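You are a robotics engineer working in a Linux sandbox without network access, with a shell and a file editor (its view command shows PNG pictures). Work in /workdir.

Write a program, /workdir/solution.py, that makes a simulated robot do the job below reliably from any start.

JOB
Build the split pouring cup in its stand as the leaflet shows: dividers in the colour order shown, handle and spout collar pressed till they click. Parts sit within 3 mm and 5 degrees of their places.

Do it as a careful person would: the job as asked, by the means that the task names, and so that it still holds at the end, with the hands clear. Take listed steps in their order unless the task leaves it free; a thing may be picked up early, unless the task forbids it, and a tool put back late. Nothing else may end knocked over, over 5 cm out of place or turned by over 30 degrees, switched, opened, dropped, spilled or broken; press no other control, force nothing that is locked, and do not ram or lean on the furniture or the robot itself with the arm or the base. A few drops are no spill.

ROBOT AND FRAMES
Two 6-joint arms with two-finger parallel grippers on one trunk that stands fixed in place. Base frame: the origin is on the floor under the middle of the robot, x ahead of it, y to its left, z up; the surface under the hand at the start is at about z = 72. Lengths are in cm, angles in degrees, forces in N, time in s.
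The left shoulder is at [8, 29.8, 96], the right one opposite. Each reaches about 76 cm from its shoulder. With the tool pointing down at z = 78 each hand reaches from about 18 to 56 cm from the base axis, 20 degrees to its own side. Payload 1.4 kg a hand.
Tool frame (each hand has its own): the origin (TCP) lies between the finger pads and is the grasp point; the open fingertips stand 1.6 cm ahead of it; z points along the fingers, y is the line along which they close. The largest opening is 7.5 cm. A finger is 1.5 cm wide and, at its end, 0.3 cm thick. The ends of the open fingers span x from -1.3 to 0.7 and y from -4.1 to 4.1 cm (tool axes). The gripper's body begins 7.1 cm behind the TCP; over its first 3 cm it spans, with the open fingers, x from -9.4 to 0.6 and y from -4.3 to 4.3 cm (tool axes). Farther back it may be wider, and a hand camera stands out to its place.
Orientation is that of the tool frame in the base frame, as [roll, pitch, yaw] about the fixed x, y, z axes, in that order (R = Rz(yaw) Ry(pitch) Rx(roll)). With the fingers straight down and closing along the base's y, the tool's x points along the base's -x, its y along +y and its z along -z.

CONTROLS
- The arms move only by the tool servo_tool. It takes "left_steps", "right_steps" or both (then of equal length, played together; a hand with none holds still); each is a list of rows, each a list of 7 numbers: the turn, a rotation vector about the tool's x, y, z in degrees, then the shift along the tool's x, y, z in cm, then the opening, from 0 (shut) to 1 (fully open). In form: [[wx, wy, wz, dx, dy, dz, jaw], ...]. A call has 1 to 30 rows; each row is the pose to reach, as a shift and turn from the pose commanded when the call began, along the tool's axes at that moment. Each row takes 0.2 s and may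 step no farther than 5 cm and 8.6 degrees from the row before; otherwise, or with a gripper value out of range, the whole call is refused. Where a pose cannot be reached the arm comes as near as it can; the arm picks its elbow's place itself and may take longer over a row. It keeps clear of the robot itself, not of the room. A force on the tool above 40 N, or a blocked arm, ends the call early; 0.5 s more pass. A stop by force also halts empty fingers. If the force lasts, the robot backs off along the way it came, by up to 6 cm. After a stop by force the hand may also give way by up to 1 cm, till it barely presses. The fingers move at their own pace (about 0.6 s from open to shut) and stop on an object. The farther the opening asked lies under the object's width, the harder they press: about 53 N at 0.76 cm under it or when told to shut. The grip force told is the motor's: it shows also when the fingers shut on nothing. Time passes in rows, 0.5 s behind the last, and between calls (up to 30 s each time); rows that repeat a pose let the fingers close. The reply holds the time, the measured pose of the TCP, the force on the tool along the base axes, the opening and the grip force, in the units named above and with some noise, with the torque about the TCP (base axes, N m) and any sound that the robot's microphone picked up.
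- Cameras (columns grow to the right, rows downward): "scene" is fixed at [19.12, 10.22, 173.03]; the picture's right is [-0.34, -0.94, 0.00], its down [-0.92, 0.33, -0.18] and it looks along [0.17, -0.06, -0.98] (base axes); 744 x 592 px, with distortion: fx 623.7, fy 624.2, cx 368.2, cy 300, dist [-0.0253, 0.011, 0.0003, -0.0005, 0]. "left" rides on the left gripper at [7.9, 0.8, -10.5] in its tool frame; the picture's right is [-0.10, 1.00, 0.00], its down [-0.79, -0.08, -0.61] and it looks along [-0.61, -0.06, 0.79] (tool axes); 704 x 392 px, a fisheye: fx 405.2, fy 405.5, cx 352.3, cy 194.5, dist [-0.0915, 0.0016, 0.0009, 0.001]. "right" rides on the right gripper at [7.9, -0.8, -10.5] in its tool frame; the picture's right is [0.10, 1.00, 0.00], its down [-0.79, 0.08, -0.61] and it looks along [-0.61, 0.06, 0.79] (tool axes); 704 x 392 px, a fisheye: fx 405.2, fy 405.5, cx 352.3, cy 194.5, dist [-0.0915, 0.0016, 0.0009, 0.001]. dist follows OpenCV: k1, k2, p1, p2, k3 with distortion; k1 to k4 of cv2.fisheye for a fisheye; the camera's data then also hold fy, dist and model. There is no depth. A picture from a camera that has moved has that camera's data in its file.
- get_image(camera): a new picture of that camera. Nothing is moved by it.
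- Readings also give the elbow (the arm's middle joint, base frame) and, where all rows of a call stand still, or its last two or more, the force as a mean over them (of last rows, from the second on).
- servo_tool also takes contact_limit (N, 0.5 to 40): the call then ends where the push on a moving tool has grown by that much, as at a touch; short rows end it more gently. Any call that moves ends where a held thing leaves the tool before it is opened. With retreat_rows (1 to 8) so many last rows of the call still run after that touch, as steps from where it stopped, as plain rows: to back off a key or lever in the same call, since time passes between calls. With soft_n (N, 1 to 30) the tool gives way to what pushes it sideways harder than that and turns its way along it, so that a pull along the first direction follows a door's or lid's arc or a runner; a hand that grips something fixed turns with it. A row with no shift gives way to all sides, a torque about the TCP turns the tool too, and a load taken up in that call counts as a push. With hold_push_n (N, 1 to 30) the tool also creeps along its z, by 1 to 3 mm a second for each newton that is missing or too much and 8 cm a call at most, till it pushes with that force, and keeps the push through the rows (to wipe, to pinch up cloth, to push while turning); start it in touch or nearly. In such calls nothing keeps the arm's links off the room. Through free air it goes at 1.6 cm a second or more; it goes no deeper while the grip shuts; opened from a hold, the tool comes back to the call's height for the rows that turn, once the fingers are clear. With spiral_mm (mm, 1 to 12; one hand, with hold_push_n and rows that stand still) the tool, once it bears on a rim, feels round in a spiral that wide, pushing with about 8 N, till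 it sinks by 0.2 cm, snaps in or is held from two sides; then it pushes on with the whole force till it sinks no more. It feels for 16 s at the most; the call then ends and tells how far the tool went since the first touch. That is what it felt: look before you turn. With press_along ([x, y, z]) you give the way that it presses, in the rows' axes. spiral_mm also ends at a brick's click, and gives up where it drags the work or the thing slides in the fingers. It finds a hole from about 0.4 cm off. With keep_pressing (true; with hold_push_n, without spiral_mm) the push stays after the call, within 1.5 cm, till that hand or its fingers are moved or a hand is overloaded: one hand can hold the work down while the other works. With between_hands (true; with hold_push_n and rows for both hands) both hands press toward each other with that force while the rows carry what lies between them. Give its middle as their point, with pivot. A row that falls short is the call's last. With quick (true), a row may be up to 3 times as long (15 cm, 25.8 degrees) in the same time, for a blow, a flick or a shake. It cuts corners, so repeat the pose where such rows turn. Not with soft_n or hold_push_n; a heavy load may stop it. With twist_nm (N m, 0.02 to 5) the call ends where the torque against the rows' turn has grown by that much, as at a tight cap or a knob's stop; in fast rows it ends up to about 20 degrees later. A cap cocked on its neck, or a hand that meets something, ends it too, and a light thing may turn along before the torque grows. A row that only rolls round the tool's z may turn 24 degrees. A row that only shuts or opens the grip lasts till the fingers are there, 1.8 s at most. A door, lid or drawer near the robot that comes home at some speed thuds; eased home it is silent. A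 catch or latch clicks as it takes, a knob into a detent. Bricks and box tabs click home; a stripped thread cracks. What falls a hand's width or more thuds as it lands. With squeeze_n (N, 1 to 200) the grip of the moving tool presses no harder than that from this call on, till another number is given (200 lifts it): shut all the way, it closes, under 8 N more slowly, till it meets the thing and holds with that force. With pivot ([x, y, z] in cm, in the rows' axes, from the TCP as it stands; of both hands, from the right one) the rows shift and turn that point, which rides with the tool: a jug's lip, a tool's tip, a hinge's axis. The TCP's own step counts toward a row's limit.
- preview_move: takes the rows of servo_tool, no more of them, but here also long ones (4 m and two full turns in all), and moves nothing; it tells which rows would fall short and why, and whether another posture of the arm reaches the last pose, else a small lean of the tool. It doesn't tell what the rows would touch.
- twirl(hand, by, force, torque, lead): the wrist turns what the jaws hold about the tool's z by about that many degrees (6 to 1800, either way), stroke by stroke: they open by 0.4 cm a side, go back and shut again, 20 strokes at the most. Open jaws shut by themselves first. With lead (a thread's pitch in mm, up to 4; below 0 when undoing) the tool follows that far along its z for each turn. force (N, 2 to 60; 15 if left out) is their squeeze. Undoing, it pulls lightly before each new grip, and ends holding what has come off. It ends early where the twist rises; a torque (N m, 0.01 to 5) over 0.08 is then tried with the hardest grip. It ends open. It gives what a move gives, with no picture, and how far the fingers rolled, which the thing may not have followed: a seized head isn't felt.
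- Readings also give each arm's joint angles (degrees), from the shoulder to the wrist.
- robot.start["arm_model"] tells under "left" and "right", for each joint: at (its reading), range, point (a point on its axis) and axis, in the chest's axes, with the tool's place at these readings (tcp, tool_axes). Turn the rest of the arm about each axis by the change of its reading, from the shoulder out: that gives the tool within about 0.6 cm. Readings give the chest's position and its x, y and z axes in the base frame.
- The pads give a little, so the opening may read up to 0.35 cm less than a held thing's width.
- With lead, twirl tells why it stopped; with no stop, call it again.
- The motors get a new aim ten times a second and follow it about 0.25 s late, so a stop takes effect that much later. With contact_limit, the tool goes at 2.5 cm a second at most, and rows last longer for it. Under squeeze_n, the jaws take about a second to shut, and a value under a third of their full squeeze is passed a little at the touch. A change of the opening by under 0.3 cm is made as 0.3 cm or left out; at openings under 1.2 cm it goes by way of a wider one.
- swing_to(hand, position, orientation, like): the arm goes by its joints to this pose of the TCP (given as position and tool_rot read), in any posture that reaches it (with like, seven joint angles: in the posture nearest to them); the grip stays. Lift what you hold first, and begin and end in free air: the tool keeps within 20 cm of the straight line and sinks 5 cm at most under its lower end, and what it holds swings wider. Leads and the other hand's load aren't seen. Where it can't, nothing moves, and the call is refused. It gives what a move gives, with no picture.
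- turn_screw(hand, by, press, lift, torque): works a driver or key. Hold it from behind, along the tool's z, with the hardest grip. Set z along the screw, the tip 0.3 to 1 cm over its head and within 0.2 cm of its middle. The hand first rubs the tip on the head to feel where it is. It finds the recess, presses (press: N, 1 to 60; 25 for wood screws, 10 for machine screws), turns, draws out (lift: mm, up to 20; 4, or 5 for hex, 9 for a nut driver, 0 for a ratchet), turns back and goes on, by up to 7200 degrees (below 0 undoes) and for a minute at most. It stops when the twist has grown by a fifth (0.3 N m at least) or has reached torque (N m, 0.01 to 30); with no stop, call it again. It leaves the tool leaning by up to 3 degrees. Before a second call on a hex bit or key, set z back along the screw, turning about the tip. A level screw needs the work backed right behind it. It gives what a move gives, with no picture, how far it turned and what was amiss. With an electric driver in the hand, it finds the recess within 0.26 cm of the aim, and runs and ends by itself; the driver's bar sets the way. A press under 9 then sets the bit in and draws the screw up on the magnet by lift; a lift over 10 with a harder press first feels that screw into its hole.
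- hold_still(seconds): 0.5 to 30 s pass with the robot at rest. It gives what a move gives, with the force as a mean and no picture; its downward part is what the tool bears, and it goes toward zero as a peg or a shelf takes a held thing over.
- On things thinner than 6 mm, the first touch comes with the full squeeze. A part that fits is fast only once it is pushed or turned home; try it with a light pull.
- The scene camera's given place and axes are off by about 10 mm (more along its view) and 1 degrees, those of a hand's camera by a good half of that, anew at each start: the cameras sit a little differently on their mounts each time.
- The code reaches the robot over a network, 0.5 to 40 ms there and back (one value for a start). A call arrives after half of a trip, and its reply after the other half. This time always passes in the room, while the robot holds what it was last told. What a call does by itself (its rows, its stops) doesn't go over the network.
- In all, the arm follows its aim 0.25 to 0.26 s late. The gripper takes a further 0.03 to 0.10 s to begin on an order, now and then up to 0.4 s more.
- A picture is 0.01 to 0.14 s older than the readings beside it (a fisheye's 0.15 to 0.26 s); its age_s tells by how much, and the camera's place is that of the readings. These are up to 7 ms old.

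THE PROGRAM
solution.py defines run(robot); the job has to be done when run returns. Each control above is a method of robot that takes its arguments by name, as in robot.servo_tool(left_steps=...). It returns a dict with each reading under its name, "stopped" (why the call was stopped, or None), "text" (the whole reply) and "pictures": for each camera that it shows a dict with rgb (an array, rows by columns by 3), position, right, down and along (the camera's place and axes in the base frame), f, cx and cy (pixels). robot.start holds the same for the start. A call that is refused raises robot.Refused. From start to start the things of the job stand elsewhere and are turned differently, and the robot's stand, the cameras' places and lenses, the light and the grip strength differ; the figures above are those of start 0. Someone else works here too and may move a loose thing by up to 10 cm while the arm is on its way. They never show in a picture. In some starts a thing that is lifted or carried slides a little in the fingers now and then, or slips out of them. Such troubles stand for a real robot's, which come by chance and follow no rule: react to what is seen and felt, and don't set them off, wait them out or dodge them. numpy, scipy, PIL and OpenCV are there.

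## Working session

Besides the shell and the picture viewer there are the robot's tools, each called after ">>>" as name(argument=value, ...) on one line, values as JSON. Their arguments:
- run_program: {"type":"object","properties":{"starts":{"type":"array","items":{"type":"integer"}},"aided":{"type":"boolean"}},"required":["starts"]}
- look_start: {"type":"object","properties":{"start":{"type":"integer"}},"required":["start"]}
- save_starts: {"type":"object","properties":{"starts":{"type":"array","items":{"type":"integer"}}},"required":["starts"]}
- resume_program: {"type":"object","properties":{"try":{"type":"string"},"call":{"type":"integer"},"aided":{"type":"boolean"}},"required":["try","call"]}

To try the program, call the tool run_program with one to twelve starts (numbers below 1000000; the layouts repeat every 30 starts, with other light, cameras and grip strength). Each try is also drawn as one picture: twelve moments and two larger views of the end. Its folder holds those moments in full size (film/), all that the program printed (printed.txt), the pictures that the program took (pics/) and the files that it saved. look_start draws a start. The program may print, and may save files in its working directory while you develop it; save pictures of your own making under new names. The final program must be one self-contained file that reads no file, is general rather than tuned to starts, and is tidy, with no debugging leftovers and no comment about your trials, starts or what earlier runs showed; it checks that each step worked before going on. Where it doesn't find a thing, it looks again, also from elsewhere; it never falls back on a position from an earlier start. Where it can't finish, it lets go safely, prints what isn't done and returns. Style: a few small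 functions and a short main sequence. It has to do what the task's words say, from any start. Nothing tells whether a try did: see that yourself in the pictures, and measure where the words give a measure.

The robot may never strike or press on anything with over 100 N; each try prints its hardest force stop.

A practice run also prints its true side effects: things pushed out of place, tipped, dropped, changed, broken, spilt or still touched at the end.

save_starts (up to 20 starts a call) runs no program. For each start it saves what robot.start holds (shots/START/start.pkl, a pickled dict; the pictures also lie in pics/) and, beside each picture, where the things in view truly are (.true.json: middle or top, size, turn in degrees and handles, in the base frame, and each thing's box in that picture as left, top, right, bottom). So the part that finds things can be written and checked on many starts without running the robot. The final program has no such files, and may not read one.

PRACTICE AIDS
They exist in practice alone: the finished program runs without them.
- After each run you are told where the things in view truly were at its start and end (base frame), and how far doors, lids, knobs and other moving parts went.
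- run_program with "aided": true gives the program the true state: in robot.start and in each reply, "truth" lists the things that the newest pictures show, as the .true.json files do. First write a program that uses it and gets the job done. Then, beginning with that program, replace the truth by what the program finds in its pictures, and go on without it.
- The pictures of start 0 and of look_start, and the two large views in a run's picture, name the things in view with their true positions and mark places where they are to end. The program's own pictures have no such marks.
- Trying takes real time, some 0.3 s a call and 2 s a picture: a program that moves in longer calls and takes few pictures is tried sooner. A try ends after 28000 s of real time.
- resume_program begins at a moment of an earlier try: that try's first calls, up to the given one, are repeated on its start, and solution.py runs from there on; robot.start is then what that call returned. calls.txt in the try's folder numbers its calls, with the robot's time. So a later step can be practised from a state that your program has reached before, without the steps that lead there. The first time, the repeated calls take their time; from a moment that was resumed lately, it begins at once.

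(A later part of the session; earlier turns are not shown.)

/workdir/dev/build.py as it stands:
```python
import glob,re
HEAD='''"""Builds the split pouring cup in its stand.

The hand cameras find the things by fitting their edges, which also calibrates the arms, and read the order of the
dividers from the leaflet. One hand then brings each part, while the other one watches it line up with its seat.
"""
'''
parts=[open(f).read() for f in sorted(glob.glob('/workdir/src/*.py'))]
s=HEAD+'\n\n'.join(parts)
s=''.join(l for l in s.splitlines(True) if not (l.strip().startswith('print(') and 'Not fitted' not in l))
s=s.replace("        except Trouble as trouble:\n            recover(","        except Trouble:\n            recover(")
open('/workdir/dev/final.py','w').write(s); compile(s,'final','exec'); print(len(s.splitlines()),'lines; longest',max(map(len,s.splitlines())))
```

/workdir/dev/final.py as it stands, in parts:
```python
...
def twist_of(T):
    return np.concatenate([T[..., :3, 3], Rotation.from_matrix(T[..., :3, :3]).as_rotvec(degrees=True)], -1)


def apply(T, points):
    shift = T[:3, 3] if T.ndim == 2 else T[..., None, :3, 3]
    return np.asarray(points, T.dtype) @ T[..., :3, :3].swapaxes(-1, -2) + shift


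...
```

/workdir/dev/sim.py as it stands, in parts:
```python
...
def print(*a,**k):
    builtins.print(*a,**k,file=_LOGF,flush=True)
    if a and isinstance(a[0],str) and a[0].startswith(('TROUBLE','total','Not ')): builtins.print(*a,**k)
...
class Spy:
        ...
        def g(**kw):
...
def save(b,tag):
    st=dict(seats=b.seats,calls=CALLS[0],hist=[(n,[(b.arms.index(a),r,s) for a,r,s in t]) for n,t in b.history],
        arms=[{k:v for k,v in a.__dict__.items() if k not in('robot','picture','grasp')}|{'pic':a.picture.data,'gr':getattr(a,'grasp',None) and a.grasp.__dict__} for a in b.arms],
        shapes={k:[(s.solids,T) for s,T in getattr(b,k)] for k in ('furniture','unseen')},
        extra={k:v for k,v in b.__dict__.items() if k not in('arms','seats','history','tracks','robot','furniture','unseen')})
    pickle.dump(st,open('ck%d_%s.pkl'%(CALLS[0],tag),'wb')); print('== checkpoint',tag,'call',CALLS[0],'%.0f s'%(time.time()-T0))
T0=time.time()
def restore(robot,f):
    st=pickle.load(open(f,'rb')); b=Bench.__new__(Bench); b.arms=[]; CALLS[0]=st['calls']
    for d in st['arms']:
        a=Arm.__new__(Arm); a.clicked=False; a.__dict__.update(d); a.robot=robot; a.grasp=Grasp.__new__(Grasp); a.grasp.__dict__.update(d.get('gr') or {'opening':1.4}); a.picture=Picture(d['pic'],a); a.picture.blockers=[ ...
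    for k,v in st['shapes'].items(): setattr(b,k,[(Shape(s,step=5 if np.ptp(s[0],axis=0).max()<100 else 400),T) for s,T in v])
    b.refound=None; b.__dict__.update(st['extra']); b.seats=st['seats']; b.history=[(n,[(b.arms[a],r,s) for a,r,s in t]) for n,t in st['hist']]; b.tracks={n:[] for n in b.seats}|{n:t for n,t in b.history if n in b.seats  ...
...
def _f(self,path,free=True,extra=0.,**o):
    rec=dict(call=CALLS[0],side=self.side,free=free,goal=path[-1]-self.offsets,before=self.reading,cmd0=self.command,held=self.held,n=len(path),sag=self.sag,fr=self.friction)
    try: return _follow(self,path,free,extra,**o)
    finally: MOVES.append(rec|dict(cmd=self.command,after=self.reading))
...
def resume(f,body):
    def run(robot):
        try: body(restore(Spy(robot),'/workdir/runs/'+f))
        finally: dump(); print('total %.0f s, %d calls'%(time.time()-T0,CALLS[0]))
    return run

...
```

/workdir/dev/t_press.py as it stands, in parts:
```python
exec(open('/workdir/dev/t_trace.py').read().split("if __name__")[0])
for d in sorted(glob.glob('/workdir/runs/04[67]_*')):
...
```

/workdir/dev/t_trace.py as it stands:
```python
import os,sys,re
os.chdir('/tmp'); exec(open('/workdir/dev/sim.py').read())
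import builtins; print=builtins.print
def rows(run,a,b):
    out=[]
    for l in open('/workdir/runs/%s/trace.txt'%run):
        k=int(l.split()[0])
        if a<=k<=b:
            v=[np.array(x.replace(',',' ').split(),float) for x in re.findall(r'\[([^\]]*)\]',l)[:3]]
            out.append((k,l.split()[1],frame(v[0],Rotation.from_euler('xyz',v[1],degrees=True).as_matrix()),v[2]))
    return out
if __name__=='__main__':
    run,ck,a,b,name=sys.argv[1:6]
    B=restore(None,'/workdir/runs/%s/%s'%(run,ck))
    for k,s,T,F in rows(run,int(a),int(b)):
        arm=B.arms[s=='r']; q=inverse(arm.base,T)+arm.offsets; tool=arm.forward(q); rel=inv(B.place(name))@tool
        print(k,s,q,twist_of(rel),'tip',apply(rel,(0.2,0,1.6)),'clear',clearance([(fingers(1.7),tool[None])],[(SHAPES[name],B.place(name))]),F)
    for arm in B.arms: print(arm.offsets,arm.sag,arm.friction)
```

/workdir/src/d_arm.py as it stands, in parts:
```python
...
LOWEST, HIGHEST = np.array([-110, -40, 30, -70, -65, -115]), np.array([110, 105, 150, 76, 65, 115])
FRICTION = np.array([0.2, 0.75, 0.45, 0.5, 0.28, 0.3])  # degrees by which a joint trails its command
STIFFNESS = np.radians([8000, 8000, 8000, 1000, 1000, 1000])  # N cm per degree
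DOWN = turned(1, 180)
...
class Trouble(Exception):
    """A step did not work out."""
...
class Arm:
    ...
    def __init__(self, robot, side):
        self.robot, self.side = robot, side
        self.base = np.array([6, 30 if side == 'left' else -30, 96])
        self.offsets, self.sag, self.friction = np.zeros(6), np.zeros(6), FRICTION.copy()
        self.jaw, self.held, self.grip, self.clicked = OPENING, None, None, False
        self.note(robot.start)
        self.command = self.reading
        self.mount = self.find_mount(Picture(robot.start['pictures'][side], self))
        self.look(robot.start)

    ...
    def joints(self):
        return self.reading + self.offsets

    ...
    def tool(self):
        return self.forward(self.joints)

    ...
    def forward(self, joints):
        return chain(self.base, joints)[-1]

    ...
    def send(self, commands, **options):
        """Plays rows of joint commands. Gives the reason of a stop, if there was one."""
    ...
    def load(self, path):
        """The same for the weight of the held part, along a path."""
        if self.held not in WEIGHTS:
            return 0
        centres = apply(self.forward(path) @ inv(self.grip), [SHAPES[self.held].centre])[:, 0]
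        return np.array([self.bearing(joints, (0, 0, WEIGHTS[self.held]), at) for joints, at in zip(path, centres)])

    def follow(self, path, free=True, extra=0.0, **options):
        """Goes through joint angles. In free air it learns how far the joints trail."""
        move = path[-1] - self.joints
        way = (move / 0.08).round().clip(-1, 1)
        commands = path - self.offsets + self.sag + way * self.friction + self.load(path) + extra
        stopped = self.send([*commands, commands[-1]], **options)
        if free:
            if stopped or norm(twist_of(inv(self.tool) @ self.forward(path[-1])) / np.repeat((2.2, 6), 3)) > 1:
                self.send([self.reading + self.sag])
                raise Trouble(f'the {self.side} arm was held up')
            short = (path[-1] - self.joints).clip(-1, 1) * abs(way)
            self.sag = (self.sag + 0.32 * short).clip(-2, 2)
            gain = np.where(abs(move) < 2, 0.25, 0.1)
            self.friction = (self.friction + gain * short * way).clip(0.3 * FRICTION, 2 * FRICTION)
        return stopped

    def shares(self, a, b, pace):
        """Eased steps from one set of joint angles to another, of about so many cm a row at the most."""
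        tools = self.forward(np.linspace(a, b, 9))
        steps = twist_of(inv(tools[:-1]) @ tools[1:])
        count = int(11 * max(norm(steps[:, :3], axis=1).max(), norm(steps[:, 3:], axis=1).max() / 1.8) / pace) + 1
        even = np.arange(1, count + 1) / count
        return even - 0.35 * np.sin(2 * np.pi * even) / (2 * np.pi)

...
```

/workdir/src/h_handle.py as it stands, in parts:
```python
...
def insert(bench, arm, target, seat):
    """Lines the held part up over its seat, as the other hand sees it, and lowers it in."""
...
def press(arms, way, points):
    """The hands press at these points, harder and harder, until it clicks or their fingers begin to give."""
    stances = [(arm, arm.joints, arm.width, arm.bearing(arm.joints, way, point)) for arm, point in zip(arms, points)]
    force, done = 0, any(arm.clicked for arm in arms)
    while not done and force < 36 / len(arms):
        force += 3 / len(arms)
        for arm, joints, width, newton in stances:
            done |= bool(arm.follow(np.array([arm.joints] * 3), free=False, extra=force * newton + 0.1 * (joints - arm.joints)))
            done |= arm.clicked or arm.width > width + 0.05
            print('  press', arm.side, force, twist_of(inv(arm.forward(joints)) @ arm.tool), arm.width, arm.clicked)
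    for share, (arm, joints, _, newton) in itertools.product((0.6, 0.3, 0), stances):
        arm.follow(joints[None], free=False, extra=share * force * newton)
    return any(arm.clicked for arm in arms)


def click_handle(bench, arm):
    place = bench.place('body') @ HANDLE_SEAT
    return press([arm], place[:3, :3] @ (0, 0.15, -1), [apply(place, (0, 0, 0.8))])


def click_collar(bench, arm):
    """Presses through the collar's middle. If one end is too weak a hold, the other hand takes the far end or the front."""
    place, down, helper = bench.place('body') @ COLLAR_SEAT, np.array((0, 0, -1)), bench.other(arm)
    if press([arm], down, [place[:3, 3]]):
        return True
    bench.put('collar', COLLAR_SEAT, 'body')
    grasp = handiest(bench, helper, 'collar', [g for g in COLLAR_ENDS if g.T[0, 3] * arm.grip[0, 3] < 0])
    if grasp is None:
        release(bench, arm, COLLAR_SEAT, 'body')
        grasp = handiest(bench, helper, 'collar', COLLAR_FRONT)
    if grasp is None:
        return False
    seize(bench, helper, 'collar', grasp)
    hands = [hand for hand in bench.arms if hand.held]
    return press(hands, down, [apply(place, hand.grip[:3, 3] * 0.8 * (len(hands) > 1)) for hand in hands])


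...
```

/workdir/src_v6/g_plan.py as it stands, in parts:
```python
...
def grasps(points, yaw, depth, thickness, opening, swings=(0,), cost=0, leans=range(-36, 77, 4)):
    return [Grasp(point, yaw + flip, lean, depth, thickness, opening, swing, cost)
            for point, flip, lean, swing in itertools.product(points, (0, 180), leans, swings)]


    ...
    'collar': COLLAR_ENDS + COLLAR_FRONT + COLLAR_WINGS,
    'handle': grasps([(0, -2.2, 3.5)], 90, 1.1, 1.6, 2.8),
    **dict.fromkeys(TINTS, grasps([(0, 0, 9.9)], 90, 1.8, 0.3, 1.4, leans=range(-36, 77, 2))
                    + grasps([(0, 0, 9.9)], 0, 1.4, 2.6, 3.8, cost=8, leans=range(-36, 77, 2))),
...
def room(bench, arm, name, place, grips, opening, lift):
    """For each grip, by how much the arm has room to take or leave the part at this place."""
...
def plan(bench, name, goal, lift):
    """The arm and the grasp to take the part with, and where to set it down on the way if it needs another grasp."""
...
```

```bash
cd /workdir; cat > dev/ed.py <<'E'
def sub(f,a,b,n=1):
    p='/workdir/src/'+f if '/' not in f else f; s=open(p).read(); assert s.count(a)>=1,(f,a); assert n==0 or s.count(a)==n,(f,a,s.count(a)); open(p,'w').write(s.replace(a,b))
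def swap(f,start,end,new):
    p='/workdir/src/'+f; s=open(p).read(); a=s.index(start); b=s.index(end,a) if end else len(s); open(p,'w').write(s[:a]+new+s[b:])
E
python - <<'E'
exec(open('/workdir/dev/ed.py').read())
sub('d_arm.py',"FRICTION = np.array([0.2, 0.75, 0.45, 0.5, 0.28, 0.3])  # degrees by which a joint trails its command\n",
"""FRICTION = np.array([0.26, 0.87, 0.62, 0.65, 0.47, 0.42])  # degrees by which a joint trails its command
CREEP = np.array([0.15, 0.07, 0.22, 0.55, 0.18, 0.22])  # in a move this short it trails by half as much
EASE = 1 - np.array([[0.8], [0.6], [0.4], [0.2], [0], [0]]) ** 2  # the last step is drawn out, so as not to overshoot
""")
sub('d_arm.py',"self.offsets, self.sag, self.friction = np.zeros(6), np.zeros(6), FRICTION.copy()","self.offsets, self.sag = np.zeros(6), np.zeros(6)")
swap('d_arm.py',"    def follow(","    def shares(",'''    def follow(self, path, free=True, extra=0.0, **options):
        """Goes through joint angles. In free air it learns how far the joints sag."""
        move = path[-1] - self.joints
        way = move / (abs(move) + CREEP)
        commands = np.vstack([self.command, path - self.offsets + self.sag + way * FRICTION + self.load(path) + extra])
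        stopped = self.send([*commands[1:-1], *(commands[-2] + EASE * (commands[-1] - commands[-2]))], **options)
        if free:
            if stopped or norm(twist_of(inv(self.tool) @ self.forward(path[-1])) / np.repeat((2.2, 6), 3)) > 1:
                self.send([self.reading + self.sag])
                raise Trouble(f'the {self.side} arm was held up')
            self.sag = (self.sag + 0.32 * (path[-1] - self.joints).clip(-1, 1) * abs(way)).clip(-2, 2)
        return stopped

''')
sub('h_handle.py',"np.array([arm.joints] * 3)","arm.joints[None]")
sub('/workdir/dev/sim.py',",fr=self.friction","")
sub('/workdir/dev/t_trace.py',",arm.friction","")
E
cat > solution.py <<'E'
exec(open('/workdir/dev/sim.py').read())
def go(b):
    arm=[a for a in b.arms if a.held][0]; arm.clicked=False
    insert(b,arm,'body',HANDLE_SEAT); save(b,'handle_in')
    place=b.place('body')@HANDLE_SEAT; T0=arm.tool
    class Mute(Arm):
        clicked=property(lambda s:False,lambda s,v:None)
    arm.__class__=Mute; _n=arm.follow
    def f(*a,**k):
        r=_n(*a,**k); builtins.print(twist_of(inv(place)@arm.tool@inv(arm.grip)),arm.width,'snap' in arm.text,r); return r
    arm.follow=f
    for lean in (0.35,0.5,0.25):
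        builtins.print('lean',lean); press([arm],place[:3,:3]@(0,lean,-1),[apply(place,(0,0,0.8))])
run=resume('047_start137/ck510_handle_picked.pkl',go)
E
```

```text
(no output)
```

>>> resume_program(try="047_start137", call=510)

```text
start 137: the program ran to its end; ended at 883 s after 65 calls; force stops 2, the hardest at 67 N; side effects: sc handle is still touched; sc yellow is still touched; sc teal is still touched; picture: runs/051_start137/film.png
truly, at the start (base frame, cm): split cup body middle [77.9, 18.4, 76.2], turned -138.0 degrees; blue divider middle [46.7, 14.6, 77.5], turned -141.0 degrees; yellow divider middle [41.1, 10.0, 77.5], turned -141.0 degrees; purple divider middle [38.3, 7.7, 77.5], turned -141.0 degrees; teal divider middle [49.5, 16.8, 77.5], turned -141.0 degrees; red divider middle [43.9, 12.3, 77.5], turned -141.0 degrees; cup handle middle [34.7, 4.7, 78.1], turned -141.0 degrees; spout collar middle [63.7, 23.9, 73.4], turned -47.0 degrees; divider holder middle [41.9, 10.6, 76.1], turned -141.0 degrees; yellow painting t-shirt middle [29.2, -30.0, 72.2], its own corners (two of the hem, then the upper outer ends) [[33.9, -58.1, 72.2], [57.4, -34.6, 72.2], [39.0, -4.0, 72.3], [3.3, -39.7, 72.3]], the middle of its top edge [14.9, -15.6, 72.2], 100% lying open; cup stand middle [59.8, 2.5, 74.1], turned -135.0 degrees
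truly, at the end (base frame, cm): split cup body middle [58.4, 3.9, 77.8], turned -135.0 degrees; blue divider middle [61.1, 6.5, 79.1], turned -135.0 degrees; yellow divider middle [59.8, 5.1, 79.1], turned -135.0 degrees; purple divider middle [58.4, 3.8, 79.1], turned -135.0 degrees; teal divider middle [57.1, 2.5, 79.1], turned -135.0 degrees; red divider middle [55.8, 1.2, 79.1], turned -135.0 degrees; cup handle middle [55.3, 7.0, 76.1], turned -135.0 degrees; spout collar middle [63.7, 23.9, 73.4], turned -47.0 degrees; cup stand middle [59.8, 2.5, 74.1], turned -135.0 degrees; divider holder middle [41.6, 10.4, 76.1], turned -141.0 degrees; split cup leaflet middle [86.0, -0.7, 85.3], turned -130.0 degrees; yellow painting t-shirt middle [29.2, -30.0, 72.2], its own corners (two of the hem, then the upper outer ends) [[33.9, -58.1, 72.2], [57.4, -34.6, 72.2], [39.0, -4.0, 72.3], [3.3, -39.7, 72.3]], the middle of its top edge [14.9, -15.6, 72.2], 100% lying open
None
[ 0.33  0.06 -0.21  0.19 -0.24 -0.19] 1.47 False None
[ 0.39  0.05 -0.32  0.19 -0.24 -0.29] 1.47 False None
[ 0.43 -0.02 -0.48 -0.02 -0.31 -0.24] 1.47 True None
[ 0.46 -0.06 -0.61 -0.22 -0.39 -0.29] 1.47 False None
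[ 0.54 -0.07 -0.72 -0.53 -0.46 -0.34] 1.47 False None
[ 0.7  -0.34 -1.25 -1.14 -0.79 -0.42] 1.47 False None
[ 0.77 -0.43 -1.61 -1.34 -0.77 -0.43] 1.47 False None
[ 0.43 -2.66 -2.51 -5.52 -0.32 -0.34] 1.5 False stopped in row 6 (left hand): the force on the tool passed its limit at 67 N (the readings are from after the stop); the commanded pose is now the measured one
[ 0.62 -2.55 -2.82 -5.74 -0.67 -0.41] 1.5 False None
[ 0.49 -2.54 -2.53 -5.53 -0.5  -0.32] 1.5 False None
[ 0.35 -2.5  -2.25 -5.43 -0.42 -0.18] 1.5 False None
lean 0.5
[ 0.45 -2.61 -2.5  -5.73 -0.4  -0.28] 1.5 False None
[ 0.48 -2.6  -2.6  -5.83 -0.39 -0.38] 1.5 False None
[ 0.57 -2.57 -2.67 -5.83 -0.39 -0.38] 1.5 False None
[ 0.58 -2.56 -2.72 -5.93 -0.38 -0.48] 1.5 False None
[ 0.61 -2.55 -2.8  -6.03 -0.47 -0.53] 1.5 False None
[ 0.63 -2.54 -2.86 -6.23 -0.46 -0.53] 1.5 False None
[ 0.68 -2.54 -2.92 -6.54 -0.53 -0.57] 1.5 False None
[ 0.73 -2.53 -2.98 -6.74 -0.61 -0.61] 1.5 False None
[ 0.86 -2.69 -3.45 -7.25 -0.77 -0.7 ] 1.5 False None
[ 0.92 -2.77 -3.67 -7.65 -0.84 -0.74] 1.5 False None
[ 0.43 -2.68 -2.44 -7.12 -0.23 -0.56] 1.5 False stopped in row 6 (left hand): the force on the tool passed its limit at 40 N (the readings are from after the stop); the commanded pose is now the measured one
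[ 0.58 -2.55 -2.85 -6.13 -0.37 -0.49] 1.5 False None
[ 0.5  -2.58 -2.63 -6.13 -0.37 -0.49] 1.5 False None
[ 0.31 -2.66 -2.42 -6.12 -0.29 -0.35] 1.5 False None
lean 0.25
[ 0.41 -2.64 -2.51 -6.52 -0.26 -0.35] 1.5 False None
[ 0.47 -2.68 -2.61 -6.63 -0.35 -0.39] 1.5 False None
[ 0.51 -2.71 -2.7  -6.93 -0.42 -0.53] 1.5 False None
[ 0.55 -2.69 -2.75 -7.24 -0.5  -0.58] 1.5 False None
[ 0.58 -2.71 -2.8  -7.84 -0.56 -0.62] 1.5 False None
[ 0.61 -2.77 -2.88 -8.14 -0.64 -0.66] 1.5 False None
[ 0.64 -2.8  -2.93 -8.75 -0.7  -0.61] 1.5 False None
[ 0.73 -2.99 -3.19 -9.55 -0.75 -0.65] 1.5 False None
[  0.86  -3.23  -3.69 -10.47  -0.99  -0.66] 1.5 False None
[ 0.38 -2.75 -2.33 -9.33 -0.3  -0.46] 1.5 False stopped in row 6 (left hand): the arm was blocked (hand on something outside); the commanded pose is now the measured one
[ 0.55 -2.87 -2.91 -6.93 -0.43 -0.43] 1.5 False None
[ 0.42 -2.76 -2.67 -6.63 -0.35 -0.49] 1.5 False None
[ 0.33 -2.66 -2.43 -6.32 -0.19 -0.31] 1.5 False None
total 964 s, 575 calls
```

```bash
cd /workdir; head -24 runs/051_start137/printed.txt | cut -c1-140; grep "plan handle" runs/04[67]_*/log.txt | cut -c1-120; awk '$1>=530 && $1<=550' runs/051_start137/trace.txt | cut -c1-130
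```

```text
lean 0.35
[ 0.13  0.08  0.13  0.29 -0.16 -0.15] 1.47 False None
[ 0.2   0.08  0.07  0.29 -0.16 -0.25] 1.47 False None
[ 0.24  0.07 -0.02  0.19 -0.15 -0.25] 1.47 False None
[ 0.3   0.08 -0.12  0.19 -0.24 -0.19] 1.47 False None
[ 0.33  0.06 -0.21  0.19 -0.24 -0.19] 1.47 False None
[ 0.39  0.05 -0.32  0.19 -0.24 -0.29] 1.47 False None
[ 0.43 -0.02 -0.48 -0.02 -0.31 -0.24] 1.47 True None
[ 0.46 -0.06 -0.61 -0.22 -0.39 -0.29] 1.47 False None
[ 0.54 -0.07 -0.72 -0.53 -0.46 -0.34] 1.47 False None
[ 0.7  -0.34 -1.25 -1.14 -0.79 -0.42] 1.47 False None
[ 0.77 -0.43 -1.61 -1.34 -0.77 -0.43] 1.47 False None
[ 0.43 -2.66 -2.51 -5.52 -0.32 -0.34] 1.5 False stopped in row 6 (left hand): the force on the tool passed its limit at 67 N (the readings a
[ 0.62 -2.55 -2.82 -5.74 -0.67 -0.41] 1.5 False None
[ 0.49 -2.54 -2.53 -5.53 -0.5  -0.32] 1.5 False None
[ 0.35 -2.5  -2.25 -5.43 -0.42 -0.18] 1.5 False None
lean 0.5
[ 0.45 -2.61 -2.5  -5.73 -0.4  -0.28] 1.5 False None
[ 0.48 -2.6  -2.6  -5.83 -0.39 -0.38] 1.5 False None
[ 0.57 -2.57 -2.67 -5.83 -0.39 -0.38] 1.5 False None
[ 0.58 -2.56 -2.72 -5.93 -0.38 -0.48] 1.5 False None
[ 0.61 -2.55 -2.8  -6.03 -0.47 -0.53] 1.5 False None
[ 0.63 -2.54 -2.86 -6.23 -0.46 -0.53] 1.5 False None
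[ 0.68 -2.54 -2.92 -6.54 -0.53 -0.57] 1.5 False None
runs/046_start120/log.txt:plan handle left [  -0.     -2.27    4.1  -120.95  120.95   12.71] False
runs/046_start122/log.txt:plan handle left [  -0.     -2.33    4.12 -118.71  118.71   16.68] False
runs/046_start124/log.txt:plan handle left [  -0.     -2.44    4.13 -114.04  114.04   24.24] False
runs/046_start126/log.txt:plan handle left [  -0.     -2.44    4.13 -114.04  114.04   24.24] False
runs/046_start127/log.txt:plan handle left [  -0.     -2.38    4.13 -116.4   116.4    20.53] False
runs/046_start133/log.txt:plan handle left [  -0.     -2.38    4.13 -116.4   116.4    20.53] False
runs/046_start134/log.txt:plan handle left [  -0.     -2.38    4.13 -116.4   116.4    20.53] False
runs/046_start135/log.txt:plan handle left [  -0.     -2.27    4.1  -120.95  120.95   12.71] False
runs/047_start136/log.txt:plan handle left [  -0.     -2.33    4.12 -118.71  118.71   16.68] False
runs/047_start137/log.txt:plan handle left [  -0.     -2.44    4.13 -114.04  114.04   24.24] False
runs/047_start139/log.txt:plan handle left [  -0.     -2.27    4.1  -120.95  120.95   12.71] False
runs/047_start140/log.txt:plan handle left [  -0.     -2.44    4.13 -114.04  114.04   24.24] False
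runs/047_start141/log.txt:plan handle left [  -0.     -2.54    4.11 -109.16  109.16   31.3 ] False
runs/047_start144/log.txt:plan handle left [  -0.     -2.38    4.13 -116.4   116.4    20.53] False
runs/047_start147/log.txt:plan handle left [  -0.     -2.38    4.13 -116.4   116.4    20.53] False
runs/047_start149/log.txt:plan handle left [  -0.     -2.38    4.13 -116.4   116.4    20.53] False
530 l 6 t 804.3 [55.95  6.14 82.4 ] [178.4  29.3 131.8] w 1.47 jaw 0.00 g 52.4 F [1.5, -0.5, 3.0] 
531 l 6 t 806.0 [55.91  6.06 82.39] [178.4  29.3 131.8] w 1.47 jaw 0.00 g 52.2 F [-0.6, -0.1, 5.0] 
532 l 6 t 807.8 [55.94  6.14 82.38] [178.3  29.5 131.8] w 1.47 jaw 0.00 g 52.3 F [1.9, -1.1, 5.8] 
533 l 6 t 809.5 [55.92  6.1  82.36] [178.3  29.4 131.8] w 1.47 jaw 0.00 g 52.0 F [-3.3, 1.8, 5.4] 
534 l 6 t 811.2 [55.91  6.04 82.39] [178.4  29.5 131.7] w 1.47 jaw 0.00 g 52.4 F [-1.2, 0.3, 2.8] 
535 l 6 t 813.0 [55.86  6.   82.33] [178.4  29.5 131.6] w 1.47 jaw 0.00 g 52.0 F [-3.0, 2.2, 5.4] 
536 l 6 t 814.7 [55.83  5.97 82.25] [178.4  29.4 131.6] w 1.47 jaw 0.00 g 51.6 F [-2.6, 1.9, 8.5] 
537 l 6 t 816.4 [55.8   5.92 82.15] [178.5  29.4 131.7] w 1.47 jaw 0.00 g 52.1 F [-3.1, 3.6, 11.0] 
538 l 6 t 818.1 [55.76  5.91 82.06] [178.5  29.4 131.7] w 1.47 jaw 0.00 g 52.1 F [-4.8, 4.3, 13.7] 
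539 l 6 t 819.8 [55.72  5.88 81.95] [178.5  29.4 131.6] w 1.47 jaw 0.00 g 52.0 F [-2.0, 3.8, 17.9] 
540 l 6 t 821.6 [55.66  5.89 81.79] [178.6  29.2 131.7] w 1.47 jaw 0.00 g 52.3 F [-2.7, 3.2, 20.7] 
541 l 6 t 823.3 [55.62  5.89 81.67] [178.7  29.  131.7] w 1.47 jaw 0.00 g 51.7 F [-7.5, 6.4, 22.3] 
542 l 6 t 825.0 [55.59  5.83 81.57] [178.8  28.7 131.7] w 1.47 jaw 0.00 g 52.1 F [-7.7, 7.5, 26.0] 
543 l 6 t 826.7 [55.34  5.89 81.05] [179.2  28.1 131.8] w 1.47 jaw 0.00 g 52.4 F [-4.5, 6.2, 28.0] 
544 l 6 t 828.4 [55.24  5.89 80.7 ] [179.2  27.9 131.8] w 1.47 jaw 0.00 g 51.7 F [-4.7, 6.5, 32.9] 
545 l 6 t 830.6 [54.15  7.44 79.92] [178.9  23.7 131.8] w 1.5 jaw 0.00 g 52.3 F [0.0, 1.3, 4.0] stopped in row 6 (left hand): the 
546 l 6 t 832.4 [54.13  7.23 79.61] [179.3  23.5 131.9] w 1.5 jaw 0.00 g 51.8 F [-9.8, 8.8, 19.0] 
547 l 6 t 834.1 [54.2   7.32 79.9 ] [179.1  23.7 131.9] w 1.5 jaw 0.00 g 52.3 F [-8.4, 6.4, 8.3] 
548 l 6 t 835.8 [54.31  7.39 80.18] [179.   23.8 132. ] w 1.5 jaw 0.00 g 52.3 F [-3.7, 3.5, -1.2] 
549 l 6 t 837.5 [54.19  7.38 79.94] [179.   23.5 131.9] w 1.5 jaw 0.00 g 52.1 F [-3.9, 3.5, 4.5] 
550 l 6 t 839.2 [54.18  7.34 79.84] [179.   23.4 131.8] w 1.5 jaw 0.00 g 52.1 F [-5.8, 4.0, 8.8] 
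```

View /workdir/runs/051_start137/film.png

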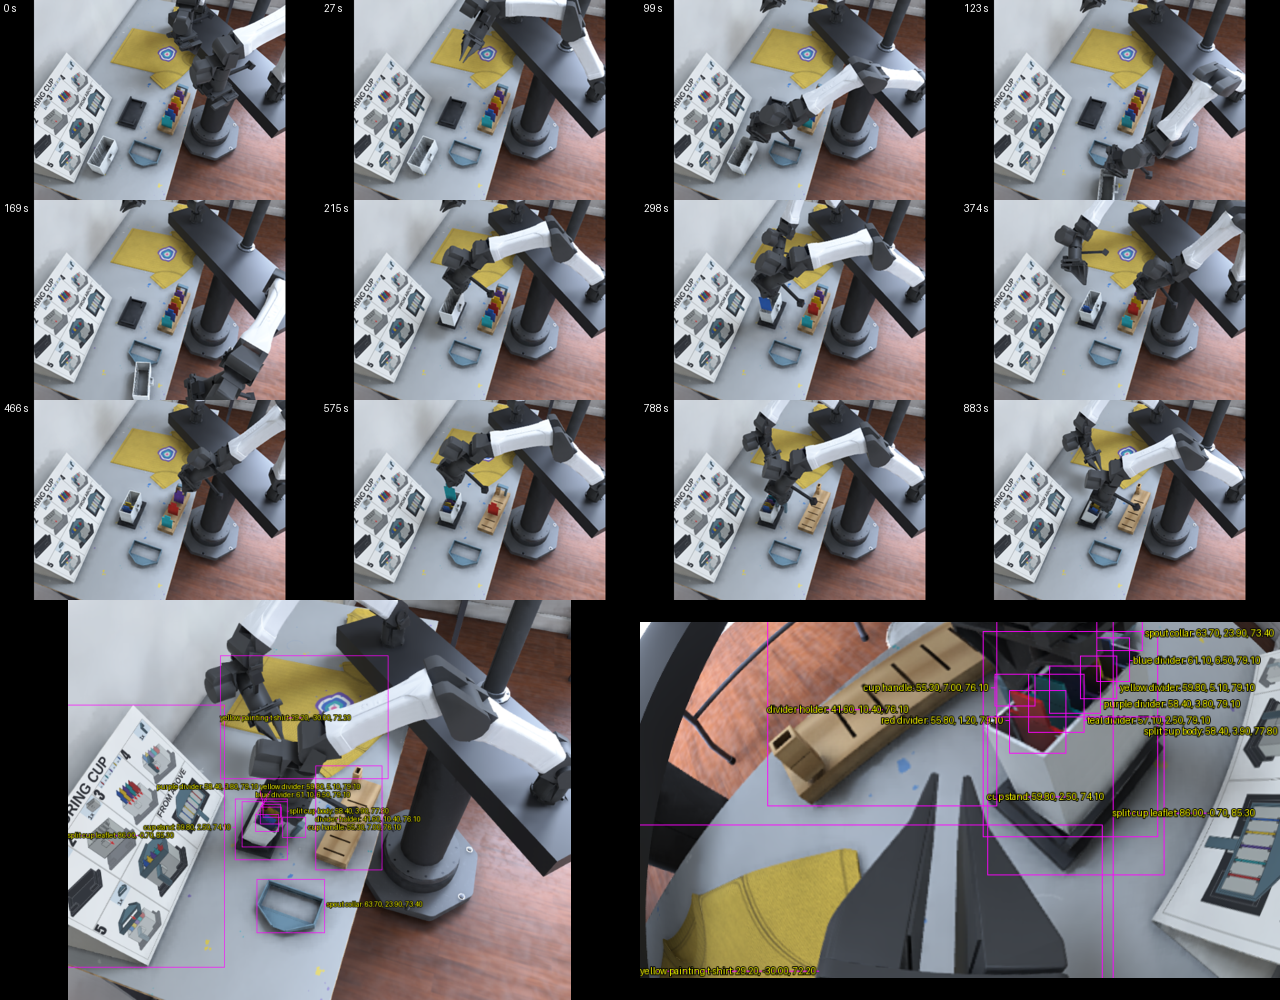

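```bash
cd /workdir; python - <<'E'
exec(open('/workdir/dev/ed.py').read())
swap('h_handle.py',"def click_handle(","def click_collar(",'''def click_handle(bench, arm):
    """Presses along a line from the fingers into the foot of the body, which would tip over otherwise."""
    place, grip = bench.place('body'), apply(HANDLE_SEAT @ arm.grip, (0, 0, 0.8))
    return press([arm], place[:3, :3] @ ((0, -1.6, 0) - grip) / grip[2], [apply(place, grip + (0, 0.6, 0))])


''')
sub('g_plan.py',"    'handle': grasps([(0, -2.2, 3.5)], 90, 1.1, 1.6, 2.8),\n","    'handle': [grasp for out in (1.4, 1.8, 2.2) for grasp in grasps([(0, -out, 3.5)], 90, 1.1, 1.6, 2.8, cost=8 * out)],\n")
E
cat > solution.py <<'E'
exec(open('/workdir/dev/sim.py').read())
def go(b):
    arm=[a for a in b.arms if a.held][0]; arm.clicked=False
    insert(b,arm,'body',HANDLE_SEAT); save(b,'handle_in')
    place=b.place('body')@HANDLE_SEAT; T0=arm.tool
    class Mute(Arm):
        clicked=property(lambda s:False,lambda s,v:None)
    arm.__class__=Mute; _n=arm.follow
    def f(*a,**k):
        r=_n(*a,**k); builtins.print(twist_of(inv(place)@arm.tool@inv(arm.grip)),arm.width,'snap' in arm.text,r); return r
    arm.follow=f
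    click_handle(b,arm)
run=resume('047_start137/ck510_handle_picked.pkl',go)
E
cat > dev/t_hplan.py <<'E'
import os; os.chdir('/tmp'); exec(open('/workdir/dev/sim.py').read())
import builtins
for f in sorted(glob.glob('/workdir/runs/04[67]_*/ck*_handle.pkl')):
    b=restore(None,f); arm,g,st=plan(b,'handle',b.place('body')@HANDLE_SEAT,ENTRIES['handle']+3.5)
    builtins.print(f.split('/')[-2],arm.side,twist_of(g.T),room(b,arm,'handle',b.place('handle'),g.T[None],2.8,4.5),room(b,arm,'handle',b.place('body')@HANDLE_SEAT,g.T[None],2.8,4.5))
E
OMP_NUM_THREADS=1 python dev/t_hplan.py
```

```text
046_start120 left [  -0.     -1.58    4.13 -116.4   116.4    20.53] [0.09] [0.17]
046_start122 left [  -0.     -1.58    4.13 -116.4   116.4    20.53] [0.09] [0.17]
046_start124 left [  -0.     -1.64    4.13 -114.04  114.04   24.24] [0.09] [0.19]
046_start126 left [  -0.     -1.64    4.13 -114.04  114.04   24.24] [0.09] [0.19]
046_start127 left [  -0.     -1.64    4.13 -114.04  114.04   24.24] [0.09] [0.19]
046_start133 left [  -0.     -1.58    4.13 -116.4   116.4    20.53] [0.09] [0.17]
046_start134 left [  -0.     -1.58    4.13 -116.4   116.4    20.53] [0.09] [0.17]
046_start135 left [  -0.     -1.58    4.13 -116.4   116.4    20.53] [0.09] [0.17]
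047_start136 left [  -0.     -1.58    4.13 -116.4   116.4    20.53] [0.09] [0.17]
047_start137 left [  -0.     -1.69    4.13 -111.63  111.63   27.83] [0.1] [0.18]
047_start139 left [  -0.     -1.58    4.13 -116.4   116.4    20.53] [0.09] [0.17]
047_start140 left [  -0.     -1.64    4.13 -114.04  114.04   24.24] [0.09] [0.19]
047_start141 left [  -0.     -1.74    4.11 -109.16  109.16   31.3 ] [0.1] [0.22]
047_start144 left [  -0.     -1.58    4.13 -116.4   116.4    20.53] [0.09] [0.17]
047_start147 left [  -0.     -1.58    4.13 -116.4   116.4    20.53] [0.09] [0.17]
047_start149 left [  -0.     -1.58    4.13 -116.4   116.4    20.53] [0.09] [0.17]
```

>>> resume_program(try="047_start137", call=510)

```text
start 137: the program ran to its end; ended at 848 s after 46 calls; force stops 0; side effects: sc handle is still touched; picture: runs/052_start137/film.png
truly, at the start (base frame, cm): split cup body middle [77.9, 18.4, 76.2], turned -138.0 degrees; blue divider middle [46.7, 14.6, 77.5], turned -141.0 degrees; yellow divider middle [41.1, 10.0, 77.5], turned -141.0 degrees; purple divider middle [38.3, 7.7, 77.5], turned -141.0 degrees; teal divider middle [49.5, 16.8, 77.5], turned -141.0 degrees; red divider middle [43.9, 12.3, 77.5], turned -141.0 degrees; cup handle middle [34.7, 4.7, 78.1], turned -141.0 degrees; spout collar middle [63.7, 23.9, 73.4], turned -47.0 degrees; divider holder middle [41.9, 10.6, 76.1], turned -141.0 degrees; yellow painting t-shirt middle [29.2, -30.0, 72.2], its own corners (two of the hem, then the upper outer ends) [[33.9, -58.1, 72.2], [57.4, -34.6, 72.2], [39.0, -4.0, 72.3], [3.3, -39.7, 72.3]], the middle of its top edge [14.9, -15.6, 72.2], 100% lying open; cup stand middle [59.8, 2.5, 74.1], turned -135.0 degrees
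truly, at the end (base frame, cm): split cup body middle [59.4, 2.9, 77.5], turned -135.0 degrees; blue divider middle [62.6, 5.2, 78.6], turned -135.0 degrees; yellow divider middle [61.3, 3.8, 78.6], turned -135.0 degrees; purple divider middle [59.9, 2.5, 78.6], turned -135.0 degrees; teal divider middle [58.6, 1.1, 78.6], turned -135.0 degrees; red divider middle [57.2, -0.2, 78.6], turned -135.0 degrees; cup handle middle [56.1, 6.3, 77.8], turned -135.0 degrees; spout collar middle [63.7, 23.9, 73.4], turned -47.0 degrees; cup stand middle [59.8, 2.5, 74.1], turned -135.0 degrees; divider holder middle [41.6, 10.4, 76.1], turned -141.0 degrees; split cup leaflet middle [86.0, -0.7, 85.3], turned -130.0 degrees; yellow painting t-shirt middle [29.2, -30.0, 72.2], its own corners (two of the hem, then the upper outer ends) [[33.9, -58.1, 72.2], [57.4, -34.6, 72.2], [39.0, -4.0, 72.3], [3.3, -39.7, 72.3]], the middle of its top edge [14.9, -15.6, 72.2], 100% lying open
[0.13 0.05 0.07 0.   0.02 0.01] 1.47 False None
[ 0.19  0.07  0.02  0.   -0.07 -0.04] 1.47 False None
[ 0.2   0.11 -0.06  0.21  0.01 -0.09] 1.47 False None
[ 0.21  0.1  -0.15  0.2   0.01 -0.09] 1.47 False None
[ 0.28  0.13 -0.21  0.21  0.01 -0.19] 1.47 False None
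[ 0.33  0.1  -0.31  0.2  -0.08 -0.24] 1.47 False None
[ 0.35  0.12 -0.39  0.2  -0.08 -0.24] 1.47 False None
[ 0.41  0.07 -0.58  0.1  -0.08 -0.34] 1.47 True None
[ 0.42  0.11 -0.65  0.2   0.01 -0.29] 1.47 False None
[ 0.47  0.15 -0.74  0.3   0.01 -0.29] 1.47 False None
[ 0.57 -0.02 -1.31 -0.11 -0.15 -0.29] 1.47 False None
[ 0.62  0.   -1.42 -0.   -0.15 -0.38] 1.47 False None
[ 0.29  0.06 -0.47 -0.09  0.03 -0.19] 1.47 False None
[ 0.18  0.   -0.22 -0.29  0.03 -0.2 ] 1.47 False None
[-0.11 -0.09  0.02 -0.19  0.12  0.15] 1.47 False None
total 127 s, 556 calls
```

```bash
cd /workdir; python - <<'E'
exec(open('/workdir/dev/ed.py').read())
sub('g_plan.py',"    'handle': [grasp for out in (1.4, 1.8, 2.2) for grasp in grasps([(0, -out, 3.5)], 90, 1.1, 1.6, 2.8, cost=8 * out)],\n","    'handle': grasps([(0, -1.9, 3.5)], 90, 1.1, 1.6, 2.8) + grasps([(0, -2.3, 3.5)], 90, 1.1, 1.6, 2.8, cost=4),\n")
E
python dev/build.py; echo "exec(open('/workdir/dev/sim.py').read())" > solution.py
```

```text
1416 lines; longest 131
```

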